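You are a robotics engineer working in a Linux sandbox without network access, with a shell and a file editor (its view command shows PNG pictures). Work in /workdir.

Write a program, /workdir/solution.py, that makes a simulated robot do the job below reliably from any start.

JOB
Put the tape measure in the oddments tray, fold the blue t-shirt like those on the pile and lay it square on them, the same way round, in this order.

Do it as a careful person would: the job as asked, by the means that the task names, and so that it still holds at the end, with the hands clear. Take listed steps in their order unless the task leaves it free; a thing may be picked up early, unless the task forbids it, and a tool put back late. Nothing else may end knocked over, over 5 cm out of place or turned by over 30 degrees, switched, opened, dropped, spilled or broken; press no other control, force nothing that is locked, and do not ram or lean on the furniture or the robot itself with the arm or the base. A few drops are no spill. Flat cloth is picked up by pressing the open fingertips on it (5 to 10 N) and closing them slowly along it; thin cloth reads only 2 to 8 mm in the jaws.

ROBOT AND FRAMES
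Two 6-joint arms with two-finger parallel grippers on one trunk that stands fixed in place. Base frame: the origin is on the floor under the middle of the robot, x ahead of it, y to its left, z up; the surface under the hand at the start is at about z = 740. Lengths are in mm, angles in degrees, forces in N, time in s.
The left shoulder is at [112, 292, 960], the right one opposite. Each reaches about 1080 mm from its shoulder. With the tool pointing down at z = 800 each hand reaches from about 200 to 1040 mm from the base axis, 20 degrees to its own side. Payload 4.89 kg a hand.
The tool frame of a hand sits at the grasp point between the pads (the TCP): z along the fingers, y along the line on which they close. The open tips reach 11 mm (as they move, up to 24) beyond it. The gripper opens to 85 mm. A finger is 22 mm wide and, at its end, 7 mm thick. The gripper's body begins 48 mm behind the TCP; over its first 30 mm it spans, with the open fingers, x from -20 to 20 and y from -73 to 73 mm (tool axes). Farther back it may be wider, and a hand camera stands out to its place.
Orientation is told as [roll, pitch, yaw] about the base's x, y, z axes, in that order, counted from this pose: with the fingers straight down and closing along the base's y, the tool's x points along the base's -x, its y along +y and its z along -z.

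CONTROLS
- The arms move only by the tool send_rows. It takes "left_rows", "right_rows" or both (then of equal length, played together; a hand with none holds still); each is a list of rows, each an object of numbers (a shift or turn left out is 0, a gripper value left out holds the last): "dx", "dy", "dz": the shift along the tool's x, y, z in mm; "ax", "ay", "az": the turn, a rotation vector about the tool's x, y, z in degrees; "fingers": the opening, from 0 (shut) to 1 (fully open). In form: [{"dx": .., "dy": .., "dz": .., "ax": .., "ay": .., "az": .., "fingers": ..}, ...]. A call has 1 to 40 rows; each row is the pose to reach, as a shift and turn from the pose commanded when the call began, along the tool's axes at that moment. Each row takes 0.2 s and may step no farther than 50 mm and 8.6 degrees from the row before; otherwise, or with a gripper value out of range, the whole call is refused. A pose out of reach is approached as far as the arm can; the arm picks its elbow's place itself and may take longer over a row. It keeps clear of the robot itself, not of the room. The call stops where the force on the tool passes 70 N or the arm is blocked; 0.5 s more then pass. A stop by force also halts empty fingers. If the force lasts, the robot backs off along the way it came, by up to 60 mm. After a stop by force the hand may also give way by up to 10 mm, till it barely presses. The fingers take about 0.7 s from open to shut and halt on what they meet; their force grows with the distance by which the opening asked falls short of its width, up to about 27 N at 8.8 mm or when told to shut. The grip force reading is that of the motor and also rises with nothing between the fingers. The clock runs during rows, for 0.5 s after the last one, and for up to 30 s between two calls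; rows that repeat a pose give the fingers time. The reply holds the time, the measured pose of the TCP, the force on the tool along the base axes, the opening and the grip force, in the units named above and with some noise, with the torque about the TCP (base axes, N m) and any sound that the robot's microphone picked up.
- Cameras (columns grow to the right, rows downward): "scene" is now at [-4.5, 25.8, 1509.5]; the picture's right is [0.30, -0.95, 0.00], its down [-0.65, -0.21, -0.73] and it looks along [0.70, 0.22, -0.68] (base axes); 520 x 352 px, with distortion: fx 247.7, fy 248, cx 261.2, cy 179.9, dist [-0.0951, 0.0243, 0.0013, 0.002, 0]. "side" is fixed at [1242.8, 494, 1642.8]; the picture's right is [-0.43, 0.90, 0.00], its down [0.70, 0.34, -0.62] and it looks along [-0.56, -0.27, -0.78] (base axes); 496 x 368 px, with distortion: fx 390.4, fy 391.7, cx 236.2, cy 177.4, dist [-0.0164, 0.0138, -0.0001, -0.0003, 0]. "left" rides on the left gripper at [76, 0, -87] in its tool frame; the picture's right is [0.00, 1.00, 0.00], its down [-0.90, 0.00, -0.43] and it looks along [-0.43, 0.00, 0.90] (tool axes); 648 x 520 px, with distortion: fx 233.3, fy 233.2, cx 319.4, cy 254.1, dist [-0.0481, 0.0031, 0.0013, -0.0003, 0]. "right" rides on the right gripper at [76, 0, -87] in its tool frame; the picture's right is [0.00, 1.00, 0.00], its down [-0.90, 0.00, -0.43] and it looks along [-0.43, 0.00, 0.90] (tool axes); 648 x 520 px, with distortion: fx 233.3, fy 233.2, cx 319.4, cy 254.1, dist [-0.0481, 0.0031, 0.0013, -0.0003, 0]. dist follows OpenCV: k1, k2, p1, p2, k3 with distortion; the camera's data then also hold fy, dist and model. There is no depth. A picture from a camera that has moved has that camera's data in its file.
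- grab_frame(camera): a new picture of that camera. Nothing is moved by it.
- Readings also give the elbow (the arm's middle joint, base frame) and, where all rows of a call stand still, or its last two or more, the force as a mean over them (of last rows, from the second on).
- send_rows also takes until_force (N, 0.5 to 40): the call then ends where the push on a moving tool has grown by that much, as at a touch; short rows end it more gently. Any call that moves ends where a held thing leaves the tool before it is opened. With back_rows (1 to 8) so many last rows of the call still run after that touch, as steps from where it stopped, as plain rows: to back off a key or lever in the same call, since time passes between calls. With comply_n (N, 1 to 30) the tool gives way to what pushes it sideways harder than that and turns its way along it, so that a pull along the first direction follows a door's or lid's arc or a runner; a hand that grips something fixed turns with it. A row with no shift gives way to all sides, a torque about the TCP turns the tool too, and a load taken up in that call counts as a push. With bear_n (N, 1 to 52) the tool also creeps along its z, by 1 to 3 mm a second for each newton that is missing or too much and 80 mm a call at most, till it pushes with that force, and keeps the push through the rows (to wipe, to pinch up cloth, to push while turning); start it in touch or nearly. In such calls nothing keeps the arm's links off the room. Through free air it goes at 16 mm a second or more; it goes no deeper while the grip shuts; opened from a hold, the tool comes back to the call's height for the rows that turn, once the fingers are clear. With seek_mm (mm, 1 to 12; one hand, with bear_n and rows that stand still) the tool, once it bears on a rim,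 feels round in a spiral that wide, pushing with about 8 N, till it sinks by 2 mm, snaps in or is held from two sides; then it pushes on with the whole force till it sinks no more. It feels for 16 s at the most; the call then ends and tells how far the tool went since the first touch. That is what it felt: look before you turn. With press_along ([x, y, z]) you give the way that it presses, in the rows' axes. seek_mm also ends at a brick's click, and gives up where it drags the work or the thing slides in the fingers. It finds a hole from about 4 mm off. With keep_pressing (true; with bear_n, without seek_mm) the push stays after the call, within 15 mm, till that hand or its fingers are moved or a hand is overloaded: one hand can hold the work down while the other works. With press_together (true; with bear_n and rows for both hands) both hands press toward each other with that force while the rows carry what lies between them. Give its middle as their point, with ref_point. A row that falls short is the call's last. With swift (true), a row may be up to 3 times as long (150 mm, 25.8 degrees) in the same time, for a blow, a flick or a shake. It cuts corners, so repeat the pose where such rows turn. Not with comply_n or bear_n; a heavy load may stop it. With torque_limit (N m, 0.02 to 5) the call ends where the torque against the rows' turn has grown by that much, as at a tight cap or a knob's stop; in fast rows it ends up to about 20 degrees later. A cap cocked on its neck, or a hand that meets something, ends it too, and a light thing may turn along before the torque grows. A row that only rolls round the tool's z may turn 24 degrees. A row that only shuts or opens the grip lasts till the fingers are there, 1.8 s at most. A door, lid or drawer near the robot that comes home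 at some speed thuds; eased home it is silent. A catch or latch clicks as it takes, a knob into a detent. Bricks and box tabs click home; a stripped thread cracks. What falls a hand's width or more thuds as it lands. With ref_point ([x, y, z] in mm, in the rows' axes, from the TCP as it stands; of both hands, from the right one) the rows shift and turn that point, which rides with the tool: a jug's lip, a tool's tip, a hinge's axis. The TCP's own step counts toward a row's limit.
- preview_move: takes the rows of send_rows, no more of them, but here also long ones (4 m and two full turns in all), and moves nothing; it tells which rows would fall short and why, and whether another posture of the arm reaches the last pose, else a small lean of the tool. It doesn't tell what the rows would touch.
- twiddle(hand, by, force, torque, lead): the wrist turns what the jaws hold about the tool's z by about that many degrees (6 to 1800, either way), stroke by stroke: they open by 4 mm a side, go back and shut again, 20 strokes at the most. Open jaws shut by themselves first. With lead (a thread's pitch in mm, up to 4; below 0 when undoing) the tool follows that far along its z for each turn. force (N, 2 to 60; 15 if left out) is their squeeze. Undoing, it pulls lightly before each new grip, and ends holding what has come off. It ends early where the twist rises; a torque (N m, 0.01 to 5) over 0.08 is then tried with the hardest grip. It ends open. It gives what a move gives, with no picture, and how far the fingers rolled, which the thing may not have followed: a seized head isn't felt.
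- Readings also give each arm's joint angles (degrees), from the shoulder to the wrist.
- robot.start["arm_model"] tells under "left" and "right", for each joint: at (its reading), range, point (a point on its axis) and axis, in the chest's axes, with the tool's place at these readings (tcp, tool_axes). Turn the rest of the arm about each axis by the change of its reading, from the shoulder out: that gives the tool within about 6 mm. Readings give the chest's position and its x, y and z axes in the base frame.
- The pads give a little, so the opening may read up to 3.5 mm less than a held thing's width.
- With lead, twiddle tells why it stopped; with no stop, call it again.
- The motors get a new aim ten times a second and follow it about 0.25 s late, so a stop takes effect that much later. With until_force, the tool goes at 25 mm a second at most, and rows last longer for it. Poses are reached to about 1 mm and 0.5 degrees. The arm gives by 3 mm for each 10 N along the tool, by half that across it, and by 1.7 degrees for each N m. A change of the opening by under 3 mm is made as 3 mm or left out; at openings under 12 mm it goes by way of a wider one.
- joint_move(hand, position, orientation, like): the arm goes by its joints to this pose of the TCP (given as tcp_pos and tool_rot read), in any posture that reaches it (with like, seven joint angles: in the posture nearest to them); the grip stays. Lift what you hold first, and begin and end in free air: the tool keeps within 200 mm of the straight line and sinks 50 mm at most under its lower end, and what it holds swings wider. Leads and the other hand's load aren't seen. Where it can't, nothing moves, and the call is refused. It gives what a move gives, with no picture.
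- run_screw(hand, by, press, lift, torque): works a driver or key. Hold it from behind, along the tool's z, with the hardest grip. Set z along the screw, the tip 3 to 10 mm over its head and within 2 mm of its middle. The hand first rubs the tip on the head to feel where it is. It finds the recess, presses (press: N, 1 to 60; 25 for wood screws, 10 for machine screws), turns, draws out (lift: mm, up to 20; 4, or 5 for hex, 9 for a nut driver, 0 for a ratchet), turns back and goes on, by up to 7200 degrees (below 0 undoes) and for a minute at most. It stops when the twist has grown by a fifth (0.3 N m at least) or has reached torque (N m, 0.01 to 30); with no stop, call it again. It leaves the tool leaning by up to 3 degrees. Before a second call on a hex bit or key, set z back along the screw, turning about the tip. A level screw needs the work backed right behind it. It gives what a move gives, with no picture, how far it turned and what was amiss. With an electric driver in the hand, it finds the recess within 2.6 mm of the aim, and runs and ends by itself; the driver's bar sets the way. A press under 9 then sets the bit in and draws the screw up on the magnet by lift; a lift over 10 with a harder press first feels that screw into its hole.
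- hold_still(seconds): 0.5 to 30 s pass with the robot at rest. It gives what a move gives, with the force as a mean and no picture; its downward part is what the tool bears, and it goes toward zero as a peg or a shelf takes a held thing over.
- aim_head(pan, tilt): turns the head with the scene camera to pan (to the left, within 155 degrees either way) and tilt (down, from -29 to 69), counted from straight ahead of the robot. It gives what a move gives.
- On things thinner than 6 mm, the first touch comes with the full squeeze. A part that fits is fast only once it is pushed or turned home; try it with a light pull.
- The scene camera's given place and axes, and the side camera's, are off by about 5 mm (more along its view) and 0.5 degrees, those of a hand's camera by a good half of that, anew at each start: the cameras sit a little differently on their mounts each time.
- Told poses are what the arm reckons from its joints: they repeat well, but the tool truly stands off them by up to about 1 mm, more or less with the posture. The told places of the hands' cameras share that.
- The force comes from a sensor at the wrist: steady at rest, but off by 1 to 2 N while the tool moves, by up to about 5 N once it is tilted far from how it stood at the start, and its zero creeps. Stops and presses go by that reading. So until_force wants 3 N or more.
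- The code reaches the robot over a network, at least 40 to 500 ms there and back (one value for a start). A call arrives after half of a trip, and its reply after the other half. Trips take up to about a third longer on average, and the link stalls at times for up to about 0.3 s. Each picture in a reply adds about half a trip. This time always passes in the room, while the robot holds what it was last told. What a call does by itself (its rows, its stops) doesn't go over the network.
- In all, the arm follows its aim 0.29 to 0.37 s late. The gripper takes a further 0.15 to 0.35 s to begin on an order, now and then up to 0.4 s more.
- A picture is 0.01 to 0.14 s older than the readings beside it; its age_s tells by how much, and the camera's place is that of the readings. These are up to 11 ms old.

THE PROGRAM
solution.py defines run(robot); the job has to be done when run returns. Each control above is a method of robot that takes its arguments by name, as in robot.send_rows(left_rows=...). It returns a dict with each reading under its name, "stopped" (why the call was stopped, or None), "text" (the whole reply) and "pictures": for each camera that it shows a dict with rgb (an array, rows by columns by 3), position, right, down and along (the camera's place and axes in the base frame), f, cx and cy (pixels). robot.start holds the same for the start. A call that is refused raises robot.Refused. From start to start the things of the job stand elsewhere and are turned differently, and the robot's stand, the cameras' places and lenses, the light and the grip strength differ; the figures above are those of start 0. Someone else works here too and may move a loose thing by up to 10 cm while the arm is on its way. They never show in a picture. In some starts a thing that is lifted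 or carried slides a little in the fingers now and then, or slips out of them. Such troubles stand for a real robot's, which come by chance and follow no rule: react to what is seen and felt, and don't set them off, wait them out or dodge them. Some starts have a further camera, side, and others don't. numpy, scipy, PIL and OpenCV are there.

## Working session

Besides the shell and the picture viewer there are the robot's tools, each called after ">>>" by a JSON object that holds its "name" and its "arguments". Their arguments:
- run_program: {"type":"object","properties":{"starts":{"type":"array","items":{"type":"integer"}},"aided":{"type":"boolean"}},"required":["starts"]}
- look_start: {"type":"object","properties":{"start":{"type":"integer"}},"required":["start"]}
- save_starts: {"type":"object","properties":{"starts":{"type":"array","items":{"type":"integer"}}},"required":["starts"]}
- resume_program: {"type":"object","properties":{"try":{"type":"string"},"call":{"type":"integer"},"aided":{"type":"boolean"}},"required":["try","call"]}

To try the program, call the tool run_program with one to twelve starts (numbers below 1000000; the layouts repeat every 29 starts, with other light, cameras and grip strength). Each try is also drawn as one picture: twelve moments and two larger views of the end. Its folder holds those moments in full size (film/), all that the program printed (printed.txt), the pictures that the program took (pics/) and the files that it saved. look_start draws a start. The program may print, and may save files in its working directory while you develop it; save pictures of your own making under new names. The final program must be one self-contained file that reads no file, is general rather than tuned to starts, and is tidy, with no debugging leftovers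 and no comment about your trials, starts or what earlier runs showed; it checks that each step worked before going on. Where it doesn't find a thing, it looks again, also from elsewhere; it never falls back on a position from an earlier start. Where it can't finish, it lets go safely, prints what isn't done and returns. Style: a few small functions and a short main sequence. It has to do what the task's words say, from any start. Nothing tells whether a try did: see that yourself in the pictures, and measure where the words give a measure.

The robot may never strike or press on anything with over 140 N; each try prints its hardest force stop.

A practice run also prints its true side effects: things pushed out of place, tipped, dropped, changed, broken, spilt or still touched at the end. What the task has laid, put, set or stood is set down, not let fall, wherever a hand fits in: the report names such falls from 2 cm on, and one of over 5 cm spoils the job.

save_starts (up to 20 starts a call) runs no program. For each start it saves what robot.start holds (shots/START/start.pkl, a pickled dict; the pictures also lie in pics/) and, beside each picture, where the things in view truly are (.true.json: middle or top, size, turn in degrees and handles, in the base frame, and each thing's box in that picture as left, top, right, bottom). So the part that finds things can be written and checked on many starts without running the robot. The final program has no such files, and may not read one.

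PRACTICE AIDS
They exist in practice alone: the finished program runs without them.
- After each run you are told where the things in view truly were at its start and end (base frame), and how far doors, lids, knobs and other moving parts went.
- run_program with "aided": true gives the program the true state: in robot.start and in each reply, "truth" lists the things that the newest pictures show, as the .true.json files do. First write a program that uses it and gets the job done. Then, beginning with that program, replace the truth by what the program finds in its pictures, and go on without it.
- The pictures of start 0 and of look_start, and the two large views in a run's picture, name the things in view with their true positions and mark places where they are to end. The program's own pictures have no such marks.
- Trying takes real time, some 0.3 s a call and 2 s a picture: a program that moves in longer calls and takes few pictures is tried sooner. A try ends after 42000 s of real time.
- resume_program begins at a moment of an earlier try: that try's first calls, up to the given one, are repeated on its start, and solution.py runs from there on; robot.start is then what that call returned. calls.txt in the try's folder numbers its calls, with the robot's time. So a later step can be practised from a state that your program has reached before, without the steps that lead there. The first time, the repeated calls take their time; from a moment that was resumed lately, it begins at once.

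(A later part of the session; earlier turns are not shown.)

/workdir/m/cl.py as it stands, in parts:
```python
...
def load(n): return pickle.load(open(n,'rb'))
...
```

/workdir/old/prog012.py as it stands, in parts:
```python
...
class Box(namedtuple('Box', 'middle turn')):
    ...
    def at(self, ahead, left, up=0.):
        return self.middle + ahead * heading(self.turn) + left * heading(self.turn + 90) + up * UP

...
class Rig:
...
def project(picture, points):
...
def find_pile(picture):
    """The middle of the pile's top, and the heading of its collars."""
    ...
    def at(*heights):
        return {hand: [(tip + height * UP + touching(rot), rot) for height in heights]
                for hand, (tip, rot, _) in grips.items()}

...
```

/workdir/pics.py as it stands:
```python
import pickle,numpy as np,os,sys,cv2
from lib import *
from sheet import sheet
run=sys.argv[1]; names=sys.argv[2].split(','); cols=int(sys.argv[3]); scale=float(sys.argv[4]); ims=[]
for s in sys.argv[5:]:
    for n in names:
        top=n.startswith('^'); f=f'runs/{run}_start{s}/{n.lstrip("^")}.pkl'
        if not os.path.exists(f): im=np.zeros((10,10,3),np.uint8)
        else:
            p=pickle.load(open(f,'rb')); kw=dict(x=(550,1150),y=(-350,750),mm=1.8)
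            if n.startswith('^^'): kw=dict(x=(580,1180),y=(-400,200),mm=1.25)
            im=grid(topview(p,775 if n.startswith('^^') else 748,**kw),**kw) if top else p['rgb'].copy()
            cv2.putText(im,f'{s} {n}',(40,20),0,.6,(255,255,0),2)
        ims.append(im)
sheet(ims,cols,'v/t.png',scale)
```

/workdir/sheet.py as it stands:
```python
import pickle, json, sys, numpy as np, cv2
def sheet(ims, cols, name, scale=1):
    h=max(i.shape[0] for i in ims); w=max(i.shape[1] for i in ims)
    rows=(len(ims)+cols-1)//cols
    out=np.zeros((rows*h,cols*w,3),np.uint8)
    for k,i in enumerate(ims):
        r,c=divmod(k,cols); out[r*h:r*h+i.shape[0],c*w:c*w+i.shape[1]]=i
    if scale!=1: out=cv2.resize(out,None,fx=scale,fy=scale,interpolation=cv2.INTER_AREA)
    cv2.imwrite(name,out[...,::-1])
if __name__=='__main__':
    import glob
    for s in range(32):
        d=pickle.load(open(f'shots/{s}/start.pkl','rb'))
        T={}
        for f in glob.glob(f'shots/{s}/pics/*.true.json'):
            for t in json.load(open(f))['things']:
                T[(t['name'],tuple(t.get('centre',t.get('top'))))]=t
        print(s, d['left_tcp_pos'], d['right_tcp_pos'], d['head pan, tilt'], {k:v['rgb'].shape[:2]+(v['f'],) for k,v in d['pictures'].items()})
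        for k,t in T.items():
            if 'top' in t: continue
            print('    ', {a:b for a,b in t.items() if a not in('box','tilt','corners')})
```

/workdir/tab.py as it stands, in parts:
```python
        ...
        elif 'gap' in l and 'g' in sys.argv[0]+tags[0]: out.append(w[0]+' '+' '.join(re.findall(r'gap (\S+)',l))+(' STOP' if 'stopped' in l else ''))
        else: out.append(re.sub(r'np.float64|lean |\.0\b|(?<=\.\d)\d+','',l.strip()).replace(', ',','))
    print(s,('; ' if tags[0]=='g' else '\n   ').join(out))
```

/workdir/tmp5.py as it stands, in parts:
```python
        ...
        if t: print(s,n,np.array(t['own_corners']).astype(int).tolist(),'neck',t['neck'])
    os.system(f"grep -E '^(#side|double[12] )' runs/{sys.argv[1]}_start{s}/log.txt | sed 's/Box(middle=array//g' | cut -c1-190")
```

View /workdir/runs/013_start98/film.png

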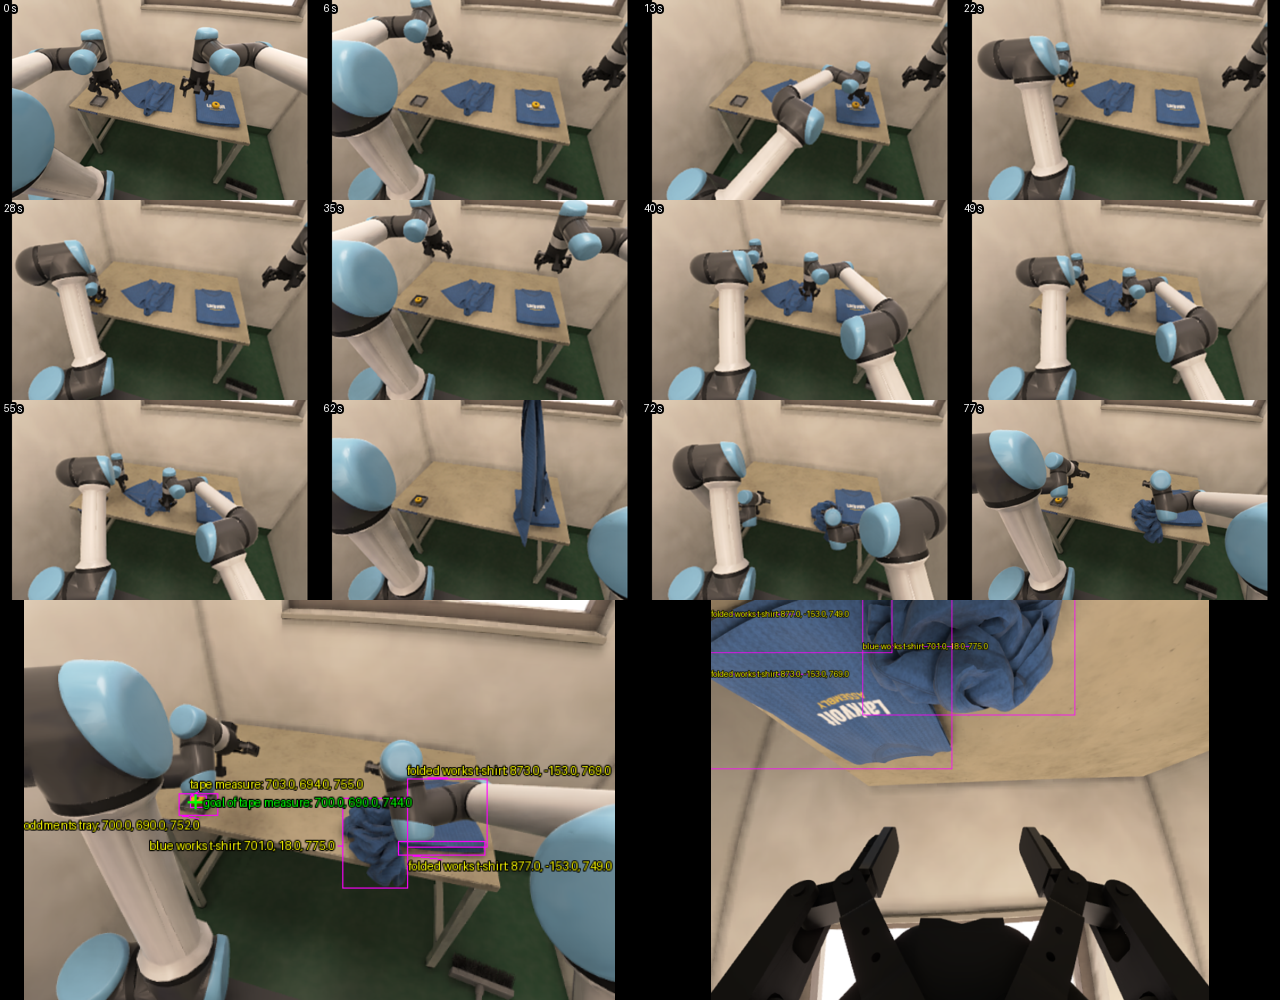

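```bash
cd /workdir; python3 pics.py 013 g 4 1.0 96 101 106 95 97 92 103 87 107 109 114; for s in 96 101 106 95 97 92 103 87 107 109 114; do echo == $s; grep -E '^(#side|    [gh] |jaws_stack_pinch|stack_pinch[0-9] )' runs/013_start$s/log.txt | sed 's/Box(middle=array//g; s/np.float64//g' | cut -c1-330; done; cat exp.py | head -60
```

```text
== 96
#side_grips  near=662.0 far=988.0 mark=([ 801.7, -108. ,  782. ]), turn=-2.0825653076171875) shoulder=974.7610287887411 hem=979.2389712112589 first=[682.  37. 742.] second=[964.2  21.9 742. ]
stack_pinch1 t=133.5  l [683, 36, 751] lean 18 F[1, 1, 1] gap 42.3@0.4 | r [965, 22, 752] lean 24 F[0, 1, 3] gap 76.4@0.1
jaws_stack_pinch1 t=140.0  l [686, 36, 747] lean 19 F[1, 1, 8] gap 6.4@13.0 | r [969, 23, 748] lean 23 F[-1, -1, 8] gap 4.8@24.6
jaws_stack_pinch2 t=146.9  l [685, 36, 749] lean 19 F[0, 0, 1] gap 6.4@12.3 | r [969, 23, 748] lean 23 F[-1, -1, 8] gap 4.8@24.7
stack_pinch2 t=148.6  l [682, 37, 801] lean 18 F[1, 0, -1] gap 6.4@12.1 | r [963, 21, 803] lean 24 F[0, 0, 1] gap 4.4@23.9
stack_pinch3 t=150.6  l [682, 37, 756] lean 18 F[1, 1, 1] gap 6.0@12.3 | r [965, 22, 757] lean 23 F[0, 0, 2] gap 4.4@24.1
jaws_stack_pinch3 t=152.2  l [682, 37, 755] lean 18 F[0, 1, 1] gap 32.0@0.0 | r [965, 22, 757] lean 23 F[0, 0, 2] gap 32.4@0.1
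stack_pinch4 t=153.9  l [674, 39, 824] lean 18 F[1, 1, 0] gap 32.0@0.1 | r [955, 21, 824] lean 23 F[0, 0, 0] gap 32.4@0.0
stack_pinch5 t=155.1  l [682, 37, 865] lean 18 F[1, 0, 0] gap 32.0@0.0 | r [964, 22, 867] lean 25 F[0, 0, 1] gap 32.4@0.0
#side_grips  near=662.0 far=976.0 mark=([804., -90., 782.]), turn=0.0) shoulder=973.0 hem=976.0 first=[682.  55. 742.] second=[941.  44. 742.]
stack_pinch6 t=163.4  l [682, 54, 751] lean 18 F[1, 1, 1] gap 42.3@0.2 | r [942, 43, 751] lean 20 F[0, 0, 1] gap 76.4@0.1
jaws_stack_pinch4 t=169.9  l [685, 54, 747] lean 18 F[2, 0, 8] gap 7.1@21.4 | r [945, 43, 748] lean 20 F[-2, 0, 8] gap 8.7@38.5
stack_pinch7 t=171.5  l [681, 55, 801] lean 18 F[2, 0, -1] gap 7.1@20.7 | r [941, 44, 801] lean 21 F[0, 0, 1] gap 8.5@38.2
    g {'own_corners': [[1028.0, -147.0, 1287.0], [1072.0, -136.0, 906.0], [955.0, -178.0, 808.0], [964.0, -117.0, 1178.0]], 'neck': [1070.0, -165.0, 1168.0], 'top_z': 1311.0, 'lies_open': 0.08, 'corners': [[1070.0, -129.0, 917.0], [749.0, -87.0, 1257.0], [786.0, -208.0, 905.0], [1095.0, -170.0, 1094.0]]}
    h {'own_corners': [[1008.0, -329.0, 1068.0], [1051.0, -184.0, 781.0], [958.0, -185.0, 780.0], [940.0, -309.0, 954.0]], 'neck': [1048.0, -337.0, 948.0], 'top_z': 1116.0, 'lies_open': 0.16, 'corners': [[1051.0, -184.0, 781.0], [732.0, -275.0, 1047.0], [722.0, -317.0, 1069.0], [1060.0, -352.0, 1028.0]]}
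== 101
#side_grips  near=594.0 far=922.0 mark=([743.2,  24. , 782. ]), turn=-1.2188644409179688) shoulder=914.6369035586958 hem=903.3630964413042 first=[614. 169. 742.] second=[888.4 155.5 742. ]
stack_pinch1 t=99.1  l [614, 168, 750] lean 18 F[0, 0, 1] gap 42.4@0.1 | r [888, 156, 752] lean 26 F[0, -3, 1] gap 77.2@0.1
jaws_stack_pinch1 t=104.0  l [617, 168, 746] lean 18 F[1, 1, 9] gap 5.2@20.5 | r [892, 158, 749] lean 26 F[0, -2, 8] gap 8.1@18.7
stack_pinch2 t=105.6  l [614, 169, 802] lean 18 F[0, 0, -1] gap 4.7@20.4 | r [888, 155, 802] lean 26 F[0, -3, -1] gap 7.5@18.8
    g {'own_corners': [[1007.0, -7.0, 1228.0], [997.0, -3.0, 916.0], [866.0, -35.0, 805.0], [925.0, 10.0, 1134.0]], 'neck': [1019.0, -24.0, 1150.0], 'top_z': 1304.0, 'lies_open': 0.07, 'corners': [[1035.0, -42.0, 1225.0], [1030.0, -14.0, 1081.0], [706.0, 47.0, 1232.0], [704.0, -69.0, 926.0]]}
    h {'own_corners': [[980.0, -187.0, 1009.0], [978.0, -76.0, 781.0], [867.0, -44.0, 780.0], [897.0, -173.0, 915.0]], 'neck': [998.0, -202.0, 937.0], 'top_z': 1101.0, 'lies_open': 0.16, 'corners': [[978.0, -76.0, 781.0], [742.0, -40.0, 789.0], [661.0, -179.0, 1058.0], [1012.0, -227.0, 1011.0]]}
== 106
#side_grips  near=602.0 far=934.0 mark=([750.,   1., 782.]), turn=0.0) shoulder=919.0 hem=915.0 first=[622. 146. 742.] second=[900. 135. 742.]
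stack_pinch1 t=110.9  l [622, 145, 750] lean 18 F[0, -1, -1] gap 42.5@0.0 | r [900, 136, 752] lean 25 F[1, 0, -1] gap 76.2@0.0
jaws_stack_pinch1 t=115.9  l [626, 145, 747] lean 18 F[0, -1, 7] gap 4.4@30.9 | r [905, 138, 749] lean 25 F[-1, 0, 9] gap 8.1@16.3
stack_pinch2 t=117.4  l [621, 147, 801] lean 18 F[1, -1, -1] gap 4.4@30.7 | r [900, 134, 800] lean 25 F[1, 0, -2] gap 8.1@16.1
    g {'own_corners': [[956.0, -16.0, 1201.0], [959.0, -9.0, 939.0], [853.0, -59.0, 808.0], [868.0, -3.0, 1132.0]], 'neck': [985.0, -39.0, 1162.0], 'top_z': 1307.0, 'lies_open': 0.08, 'corners': [[1002.0, -28.0, 1088.0], [664.0, 21.0, 1233.0], [666.0, -78.0, 915.0], [991.0, -62.0, 1237.0]]}
    h {'own_corners': [[940.0, -204.0, 983.0], [945.0, -139.0, 781.0], [851.0, -74.0, 780.0], [851.0, -191.0, 916.0]], 'neck': [969.0, -227.0, 949.0], 'top_z': 1098.0, 'lies_open': 0.14, 'corners': [[947.0, -125.0, 781.0], [655.0, -136.0, 788.0], [634.0, -226.0, 1042.0], [976.0, -247.0, 1023.0]]}
== 95
#side_grips  near=608.0 far=932.0 mark=([753., -49., 782.]), turn=0.0) shoulder=922.0 hem=924.0 first=[628.  96. 742.] second=[909.  85. 742.]
stack_pinch1 t=109.1  l [628, 95, 751] lean 18 F[0, 0, -1] gap 42.9@0.2 | r [910, 85, 750] lean 19 F[0, -1, 0] gap 77.2@0.3
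jaws_stack_pinch1 t=113.9  l [631, 94, 747] lean 18 F[-1, -1, 7] gap 4.1@30.4 | r [913, 86, 747] lean 19 F[-1, -2, 7] gap 8.9@31.4
stack_pinch2 t=115.4  l [628, 97, 801] lean 17 F[0, 0, -2] gap 4.1@30.8 | r [909, 85, 800] lean 19 F[0, -1, -1] gap 8.4@30.9
    g {'own_corners': [[1054.0, -74.0, 1264.0], [1059.0, -90.0, 934.0], [956.0, -105.0, 820.0], [953.0, -55.0, 1137.0]], 'neck': [1061.0, -117.0, 1187.0], 'top_z': 1310.0, 'lies_open': 0.07, 'corners': [[1086.0, -130.0, 1112.0], [1054.0, -74.0, 1264.0], [716.0, -73.0, 1284.0], [759.0, -138.0, 928.0]]}
    h {'own_corners': [[1047.0, -263.0, 1031.0], [1049.0, -190.0, 781.0], [954.0, -122.0, 780.0], [941.0, -249.0, 909.0]], 'neck': [1060.0, -284.0, 965.0], 'top_z': 1099.0, 'lies_open': 0.15, 'corners': [[1082.0, -290.0, 889.0], [1049.0, -190.0, 781.0], [806.0, -131.0, 782.0], [721.0, -280.0, 1063.0]]}
== 97
#side_grips  near=654.0 far=982.0 mark=([809., -92., 782.]), turn=-3.12213134765625) shoulder=984.139408860279 hem=953.860591139721 first=[674.  53. 742.] second=[938.9  35.8 742. ]
stack_pinch1 t=116.0  l [675, 53, 750] lean 18 F[0, 1, 1] gap 43.2@0.0 | r [939, 35, 751] lean 19 F[1, 1, 1] gap 76.3@0.1
jaws_stack_pinch1 t=122.4  l [678, 52, 747] lean 18 F[1, 2, 8] gap 6.5@8.8 | r [941, 37, 748] lean 19 F[1, 0, 8] gap 6.5@17.6
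jaws_stack_pinch2 t=129.3  l [678, 52, 749] lean 19 F[1, 1, 1] gap 5.9@8.1 | r [942, 37, 748] lean 19 F[1, -1, 8] gap 6.5@18.0
stack_pinch2 t=130.9  l [674, 53, 800] lean 18 F[0, 0, -1] gap 5.9@8.2 | r [939, 35, 801] lean 19 F[0, 1, 0] gap 6.5@18.0
    g {'own_corners': [[1038.0, -121.0, 1202.0], [1051.0, -118.0, 933.0], [955.0, -171.0, 812.0], [955.0, -102.0, 1129.0]], 'neck': [1071.0, -134.0, 1167.0], 'top_z': 1306.0, 'lies_open': 0.08, 'corners': [[1086.0, -153.0, 1239.0], [1094.0, -127.0, 1096.0], [737.0, -94.0, 1236.0], [776.0, -196.0, 913.0]]}
    h {'own_corners': [[1021.0, -304.0, 979.0], [1034.0, -206.0, 794.0], [958.0, -178.0, 780.0], [936.0, -290.0, 908.0]], 'neck': [1062.0, -311.0, 950.0], 'top_z': 1098.0, 'lies_open': 0.15, 'corners': [[1034.0, -206.0, 794.0], [786.0, -201.0, 789.0], [716.0, -319.0, 1069.0], [1070.0, -337.0, 1016.0]]}
== 92
#side_grips  near=610.0 far=926.0 mark=([752., -83., 782.]), turn=0.0) shoulder=921.0 hem=926.0 first=[630.  62. 742.] second=[911.  51. 742.]
stack_pinch1 t=92.0  l [631, 62, 750] lean 18 F[-1, 0, 2] gap 42.4@0.1 | r [911, 51, 750] lean 15 F[0, 0, 1] gap 77.2@0.0
jaws_stack_pinch1 t=98.3  l [633, 62, 746] lean 18 F[-1, -1, 7] gap 4.7@3.9 | r [914, 51, 747] lean 16 F[0, 0, 7] gap 7.3@21.3
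jaws_stack_pinch2 t=104.6  l [633, 62, 747] lean 18 F[0, -1, 3] gap 4.4@3.7 | r [914, 51, 747] lean 16 F[0, 0, 8] gap 7.3@21.6
stack_pinch2 t=106.2  l [630, 62, 801] lean 18 F[-1, 0, 0] gap 4.4@3.2 | r [911, 50, 800] lean 15 F[0, 0, -1] gap 6.8@21.0
    g {'own_corners': [[957.0, -102.0, 1247.0], [963.0, -104.0, 901.0], [863.0, -145.0, 805.0], [832.0, -88.0, 1124.0]], 'neck': [965.0, -133.0, 1169.0], 'top_z': 1307.0, 'lies_open': 0.08, 'corners': [[972.0, -143.0, 1250.0], [992.0, -118.0, 1097.0], [629.0, -92.0, 1233.0], [679.0, -181.0, 907.0]]}
    h {'own_corners': [[955.0, -289.0, 1031.0], [949.0, -177.0, 782.0], [868.0, -157.0, 780.0], [829.0, -276.0, 910.0]], 'neck': [966.0, -312.0, 957.0], 'top_z': 1097.0, 'lies_open': 0.16, 'corners': [[971.0, -329.0, 1038.0], [949.0, -177.0, 782.0], [731.0, -139.0, 787.0], [624.0, -315.0, 1065.0]]}
== 103
#side_grips  near=666.0 far=986.0 mark=([ 805.7, -102.7,  782. ]), turn=4.236394882202148) shoulder=966.3625399478632 hem=986.0 first=[686.   42.3 742. ] second=[971.   39.7 742. ]
stack_pinch1 t=124.5  l [685, 42, 750] lean 18 F[0, 0, 0] gap 42.0@0.0 | r [972, 41, 753] lean 28 F[0, -1, 0] gap 77.3@0.2
jaws_stack_pinch1 t=129.9  l [689, 41, 747] lean 18 F[1, -2, 8] gap 6.7@16.5 | r [976, 41, 750] lean 28 F[-1, -3, 6] gap 7.1@23.3
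stack_pinch2 t=131.7  l [685, 43, 801] lean 18 F[1, 0, -1] gap 6.3@15.9 | r [971, 40, 802] lean 27 F[-1, -1, -1] gap 6.7@22.7
    g {'own_corners': [[1019.0, -121.0, 1260.0], [992.0, -103.0, 892.0], [927.0, -188.0, 816.0], [891.0, -134.0, 1122.0]], 'neck': [1028.0, -149.0, 1178.0], 'top_z': 1306.0, 'lies_open': 0.08, 'corners': [[1038.0, -158.0, 1258.0], [987.0, -93.0, 900.0], [697.0, -143.0, 1237.0], [732.0, -253.0, 906.0]]}
    h {'own_corners': [[1035.0, -306.0, 1044.0], [986.0, -178.0, 781.0], [930.0, -185.0, 780.0], [909.0, -327.0, 909.0]], 'neck': [1047.0, -330.0, 964.0], 'top_z': 1098.0, 'lies_open': 0.16, 'corners': [[1058.0, -343.0, 1044.0], [989.0, -179.0, 794.0], [735.0, -274.0, 801.0], [726.0, -391.0, 926.0]]}
== 87
#side_grips  near=610.0 far=940.0 mark=([754.3, -85.8, 782. ]), turn=2.2025983333587646) shoulder=918.9543878680926 hem=931.0456121319074 first=[630.   59.2 742. ] second=[916.   52.6 742. ]
stack_pinch1 t=112.0  l [631, 58, 751] lean 18 F[0, 1, 0] gap 42.3@0.0 | r [917, 53, 751] lean 16 F[0, 0, 0] gap 77.1@0.3
jaws_stack_pinch1 t=118.3  l [634, 57, 746] lean 18 F[-1, 1, 9] gap 4.5@5.5 | r [919, 54, 748] lean 16 F[-2, 0, 6] gap 7.2@17.9
jaws_stack_pinch2 t=120.6  l [634, 57, 747] lean 18 F[0, 0, 2] gap 2.7@36.2 | r [919, 54, 748] lean 16 F[-2, 0, 6] gap 7.2@17.6
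stack_pinch2 t=122.1  l [630, 60, 800] lean 18 F[0, 0, 0] gap 2.7@36.9 | r [916, 53, 800] lean 16 F[-2, 1, -1] gap 7.2@17.2
    g {'own_corners': [[1039.0, -76.0, 1234.0], [1038.0, -77.0, 942.0], [961.0, -148.0, 830.0], [912.0, -83.0, 1128.0]], 'neck': [1056.0, -117.0, 1200.0], 'top_z': 1310.0, 'lies_open': 0.09, 'corners': [[1075.0, -143.0, 1128.0], [1036.0, -65.0, 970.0], [736.0, -138.0, 1225.0], [774.0, -233.0, 932.0]]}
    h {'own_corners': [[1090.0, -250.0, 1014.0], [1067.0, -198.0, 781.0], [952.0, -167.0, 782.0], [963.0, -271.0, 907.0]], 'neck': [1108.0, -284.0, 982.0], 'top_z': 1098.0, 'lies_open': 0.14, 'corners': [[1128.0, -305.0, 909.0], [1063.0, -191.0, 792.0], [785.0, -309.0, 793.0], [814.0, -396.0, 950.0]]}
== 107
#side_grips  near=648.0 far=972.0 mark=([799.9, -76.1, 782. ]), turn=3.122130870819092) shoulder=962.757869912181 hem=963.242130087819 first=[668.   68.9 742. ] second=[948.2  64.  742. ]
stack_pinch1 t=137.1  l [667, 69, 750] lean 18 F[1, 0, 1] gap 43.2@0.4 | r [949, 64, 752] lean 25 F[0, -1, -1] gap 76.4@0.2
jaws_stack_pinch1 t=143.7  l [670, 69, 746] lean 18 F[1, 1, 7] gap 2.0@36.8 | r [953, 65, 749] lean 25 F[-1, -2, 8] gap 7.6@19.4
stack_pinch2 t=145.5  l [668, 69, 802] lean 18 F[1, -1, -1] gap 2.0@37.2 | r [948, 63, 801] lean 25 F[0, -1, -2] gap 7.2@18.0
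    g {'own_corners': [[1058.0, -96.0, 1239.0], [1061.0, -73.0, 929.0], [977.0, -144.0, 819.0], [941.0, -79.0, 1124.0]], 'neck': [1077.0, -118.0, 1187.0], 'top_z': 1313.0, 'lies_open': 0.09, 'corners': [[1105.0, -125.0, 1113.0], [1055.0, -61.0, 930.0], [729.0, -151.0, 1266.0], [788.0, -210.0, 920.0]]}
    h {'own_corners': [[1094.0, -263.0, 1022.0], [1065.0, -157.0, 785.0], [973.0, -149.0, 780.0], [978.0, -264.0, 905.0]], 'neck': [1116.0, -277.0, 970.0], 'top_z': 1104.0, 'lies_open': 0.15, 'corners': [[1137.0, -274.0, 894.0], [1065.0, -157.0, 785.0], [790.0, -263.0, 805.0], [771.0, -352.0, 1071.0]]}
== 109
#side_grips  near=654.0 far=972.0 mark=([804.4, -88.8, 782. ]), turn=5.19442892074585) shoulder=963.1897588925301 hem=972.0 first=[674.   56.2 742. ] second=[957.   55.5 742. ]
stack_pinch1 t=110.7  l [674, 57, 751] lean 18 F[0, -1, 1] gap 42.8@0.1 | r [957, 56, 752] lean 26 F[0, 1, 0] gap 76.3@0.5
jaws_stack_pinch1 t=114.7  l [677, 56, 746] lean 18 F[2, 0, 7] gap 2.4@39.8 | r [963, 56, 748] lean 26 F[1, 0, 9] gap 6.8@24.7
stack_pinch2 t=116.3  l [674, 56, 801] lean 18 F[0, -1, 0] gap 2.4@40.2 | r [956, 55, 800] lean 26 F[0, 1, 0] gap 6.5@23.5
    g {'own_corners': [[1013.0, -100.0, 1235.0], [1020.0, -69.0, 902.0], [965.0, -143.0, 814.0], [912.0, -105.0, 1146.0]], 'neck': [1061.0, -119.0, 1180.0], 'top_z': 1310.0, 'lies_open': 0.09, 'corners': [[1083.0, -134.0, 1106.0], [1012.0, -58.0, 901.0], [719.0, -140.0, 1229.0], [789.0, -245.0, 910.0]]}
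    h {'own_corners': [[1045.0, -286.0, 1022.0], [1024.0, -142.0, 781.0], [965.0, -149.0, 783.0], [950.0, -296.0, 932.0]], 'neck': [1094.0, -295.0, 965.0], 'top_z': 1100.0, 'lies_open': 0.17, 'corners': [[1111.0, -311.0, 888.0], [1026.0, -143.0, 794.0], [767.0, -266.0, 793.0], [755.0, -374.0, 1062.0]]}
== 114
#side_grips  near=666.0 far=988.0 mark=([796.7, -82.7, 782. ]), turn=7.96960973739624) shoulder=950.0055485800032 hem=988.0 first=[686.   62.3 742. ] second=[955.  67. 742.]
stack_pinch1 t=133.0  l [686, 62, 750] lean 18 F[0, 1, 0] gap 42.4@0.1 | r [955, 67, 753] lean 27 F[0, -1, 1] gap 76.8@0.1
jaws_stack_pinch1 t=139.4  l [689, 62, 746] lean 18 F[1, 2, 9] gap 3.6@26.3 | r [958, 68, 750] lean 27 F[-1, -2, 7] gap 7.6@13.4
jaws_stack_pinch2 t=146.3  l [689, 62, 746] lean 18 F[1, 2, 9] gap 3.6@26.7 | r [958, 68, 752] lean 27 F[-1, -2, 2] gap 7.6@13.4
stack_pinch2 t=147.9  l [685, 63, 801] lean 18 F[1, 1, -1] gap 3.6@26.8 | r [955, 67, 801] lean 28 F[-1, -1, 0] gap 7.2@12.9
    g {'own_corners': [[1074.0, -75.0, 1263.0], [1042.0, -97.0, 886.0], [981.0, -146.0, 820.0], [919.0, -96.0, 1124.0]], 'neck': [1074.0, -125.0, 1188.0], 'top_z': 1310.0, 'lies_open': 0.08, 'corners': [[1100.0, -134.0, 1114.0], [1074.0, -75.0, 1263.0], [744.0, -160.0, 1232.0], [795.0, -240.0, 921.0]]}
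    h {'own_corners': [[1131.0, -252.0, 1042.0], [1048.0, -147.0, 788.0], [987.0, -163.0, 780.0], [977.0, -282.0, 901.0]], 'neck': [1133.0, -282.0, 974.0], 'top_z': 1100.0, 'lies_open': 0.16, 'corners': [[1155.0, -284.0, 897.0], [1048.0, -147.0, 788.0], [794.0, -291.0, 795.0], [827.0, -389.0, 1057.0]]}


def run(robot):
    rig = Rig(robot); edge = 598; cy = 281; xm = edge + 60; xt, ht = 908, 600
    def across(way, span, y):
        return {h: [(point(x, y + SIDE[h] * span / 2, z), tipped(0, lean) @ tool(0)) for x, z, lean in way] for h in HANDS}
    def look(tag):
        show(rig, tag); print(rig.last['text'][:300].replace('\n', ' '))
        keep(rig, 'side', tag, 1); pic = keep(rig, 'scene', tag + '_scene'); print('print', find_print(pic, TABLE + 5))
    rig.move(across([(xt, ht - 25, 45), (xm, 325, 30), (edge - 110, 160, 20), (edge - 160, 0, 10)], 450, cy), speed=45); look('p0')
    rig.move(across([(edge - 150, -130, 10), (edge - 75, -240, 15)], 450, cy), speed=45); look('p1')
    for i in range(2, 9):
        rig.move(across([(edge - 75, -215 - 25 * i, 15)], 450, cy), speed=15); look('p%d' % i)
```

View /workdir/v/t.png

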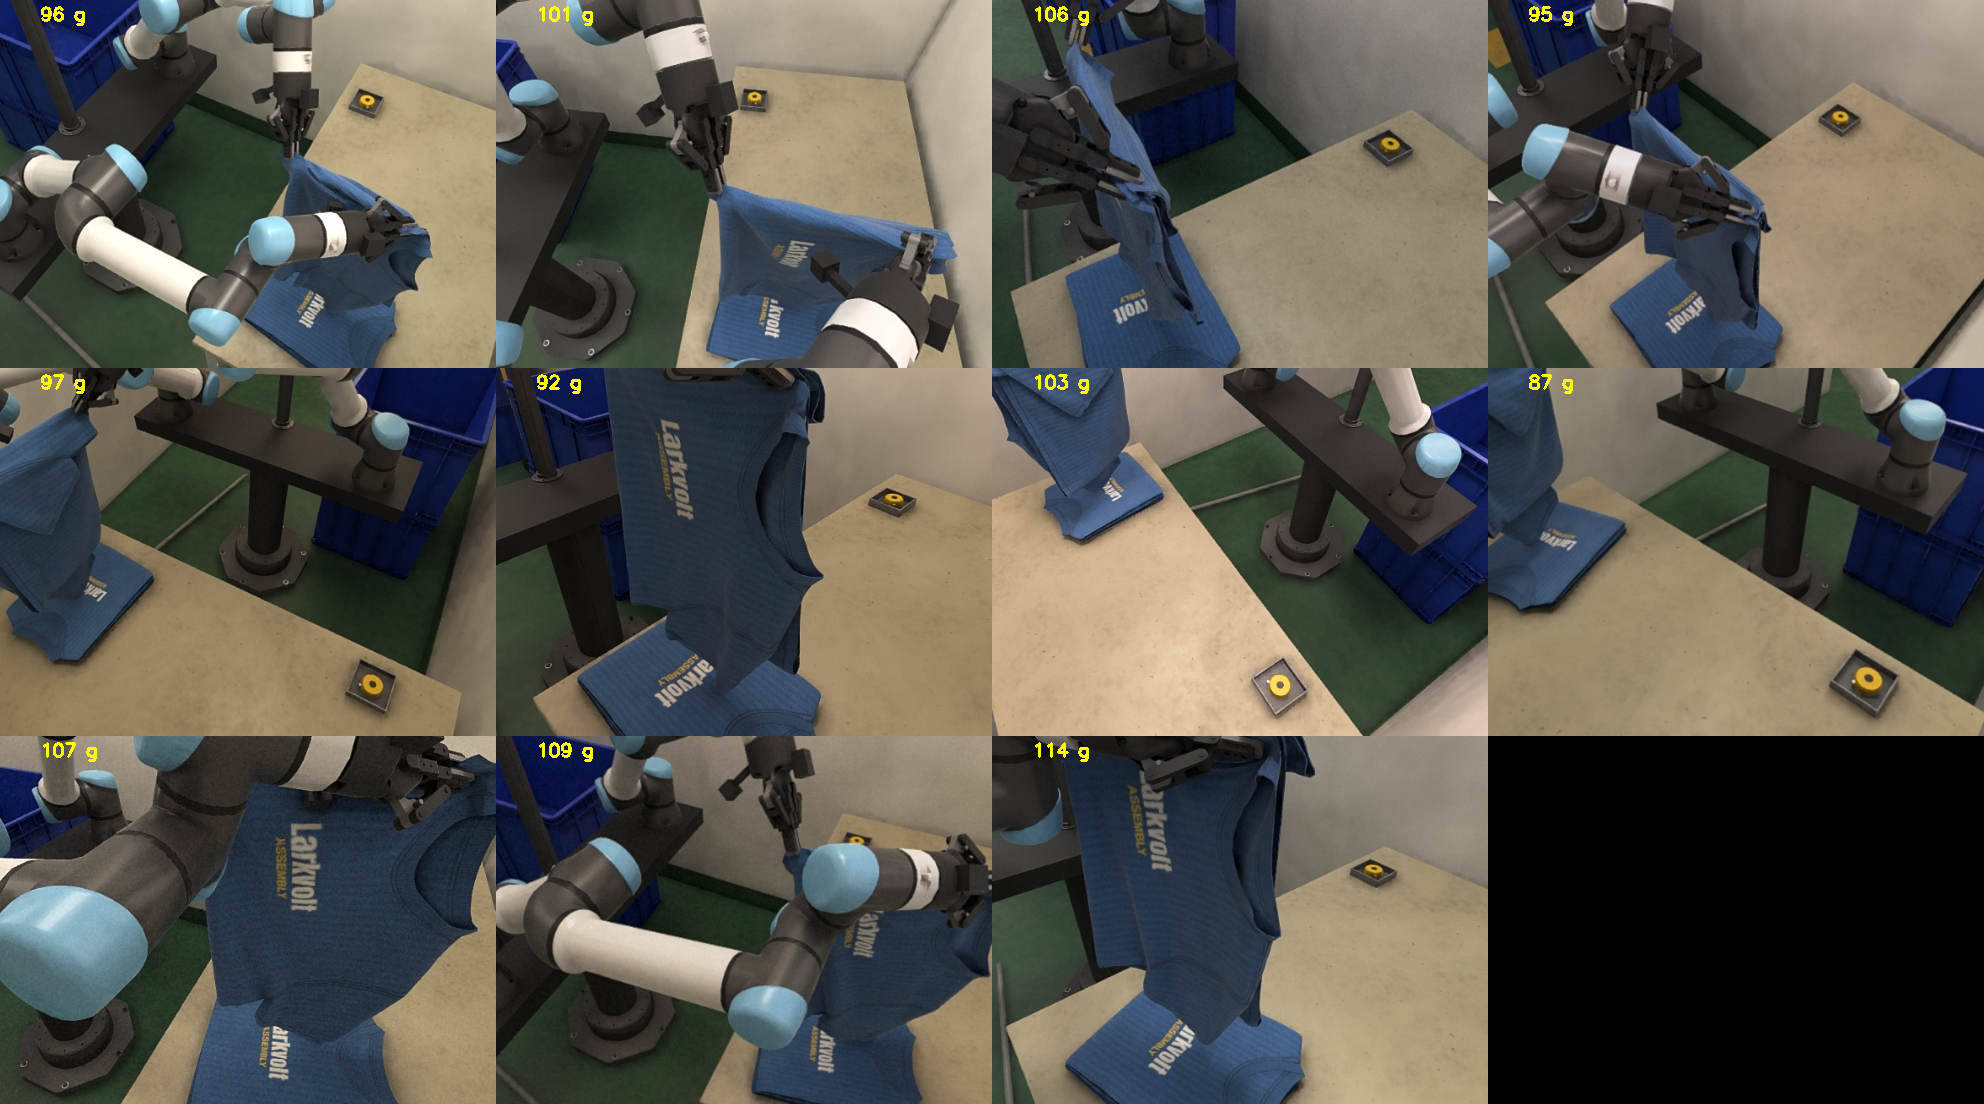

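```bash
cd /workdir; grep -n "in_line(\[" old/prog012.py; python3 - <<'E'
import pickle,numpy as np,cv2,prog
from sheet import sheet
ims=[]
for s in (96,101,106,95):
    T=pickle.load(open(f'runs/013_start{s}/inspect1_right.pkl','rb'))
    pile=prog.find_pile(pickle.load(open(f'runs/013_start{s}/survey1_right.pkl','rb')))
    for n in ('inspect1_right','inspect1_left','m'):
        p=pickle.load(open(f'runs/013_start{s}/{n}.pkl','rb'))
        c=pile.at(-110,-50,20); u,v=[float(a) for a in prog.project(p,c)]
        d=np.linalg.norm(c-p['position']); r=int(p['f']*170/d)
        im=cv2.getRectSubPix(p['rgb'],(2*r,int(1.4*r)),(u,v)); im=cv2.resize(im,(560,392),interpolation=cv2.INTER_CUBIC)
        im=(im.astype(float)*min(1.8,230/np.percentile(im,90))).clip(0,255).astype(np.uint8)
        cv2.putText(im,f'{s} {n}',(5,20),0,.6,(255,255,0),2); ims.append(im)
sheet(ims,3,'v/t.png',1)
E
grep -n "" runs/013_start101/calls.txt | sed -n 45,70p | cut -c1-160
```

```text
622:    carry(rig, in_line([(70, 300, 32), (35, 510, 37)], scene.pile, span), rest=3)
623:    carry(rig, in_line([(35, 480, 37), (-58, 389, 37), (-150, 298, 30)], scene.pile, span), speed=35)
624:    carry(rig, in_line([(0, 148, 20), (138, 22, 8)], scene.pile, span), speed=35)
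45:45 94.0 s send_rows
46:46 94.2 s grab_frame
47:47 94.4 s grab_frame
48:48 96.7 s send_rows
49:49 99.1 s send_rows
50:50 104.0 s send_rows
51:51 105.6 s send_rows
52:52 105.7 s grab_frame
53:53 110.2 s send_rows
54:54 110.4 s grab_frame
55:55 113.4 s send_rows
56:56 113.6 s grab_frame
57:57 117.2 s send_rows
58:58 117.3 s grab_frame
59:59 118.9 s send_rows
60:60 120.5 s send_rows
61:61 123.4 s send_rows
62:62 123.5 s grab_frame
63:63 123.7 s grab_frame
64:64 124.0 s grab_frame
65:65 127.3 s send_rows
66:66 129.2 s send_rows
67:67 130.8 s send_rows
68:68 132.3 s send_rows
69:69 134.2 s send_rows
70:70 135.8 s send_rows
```

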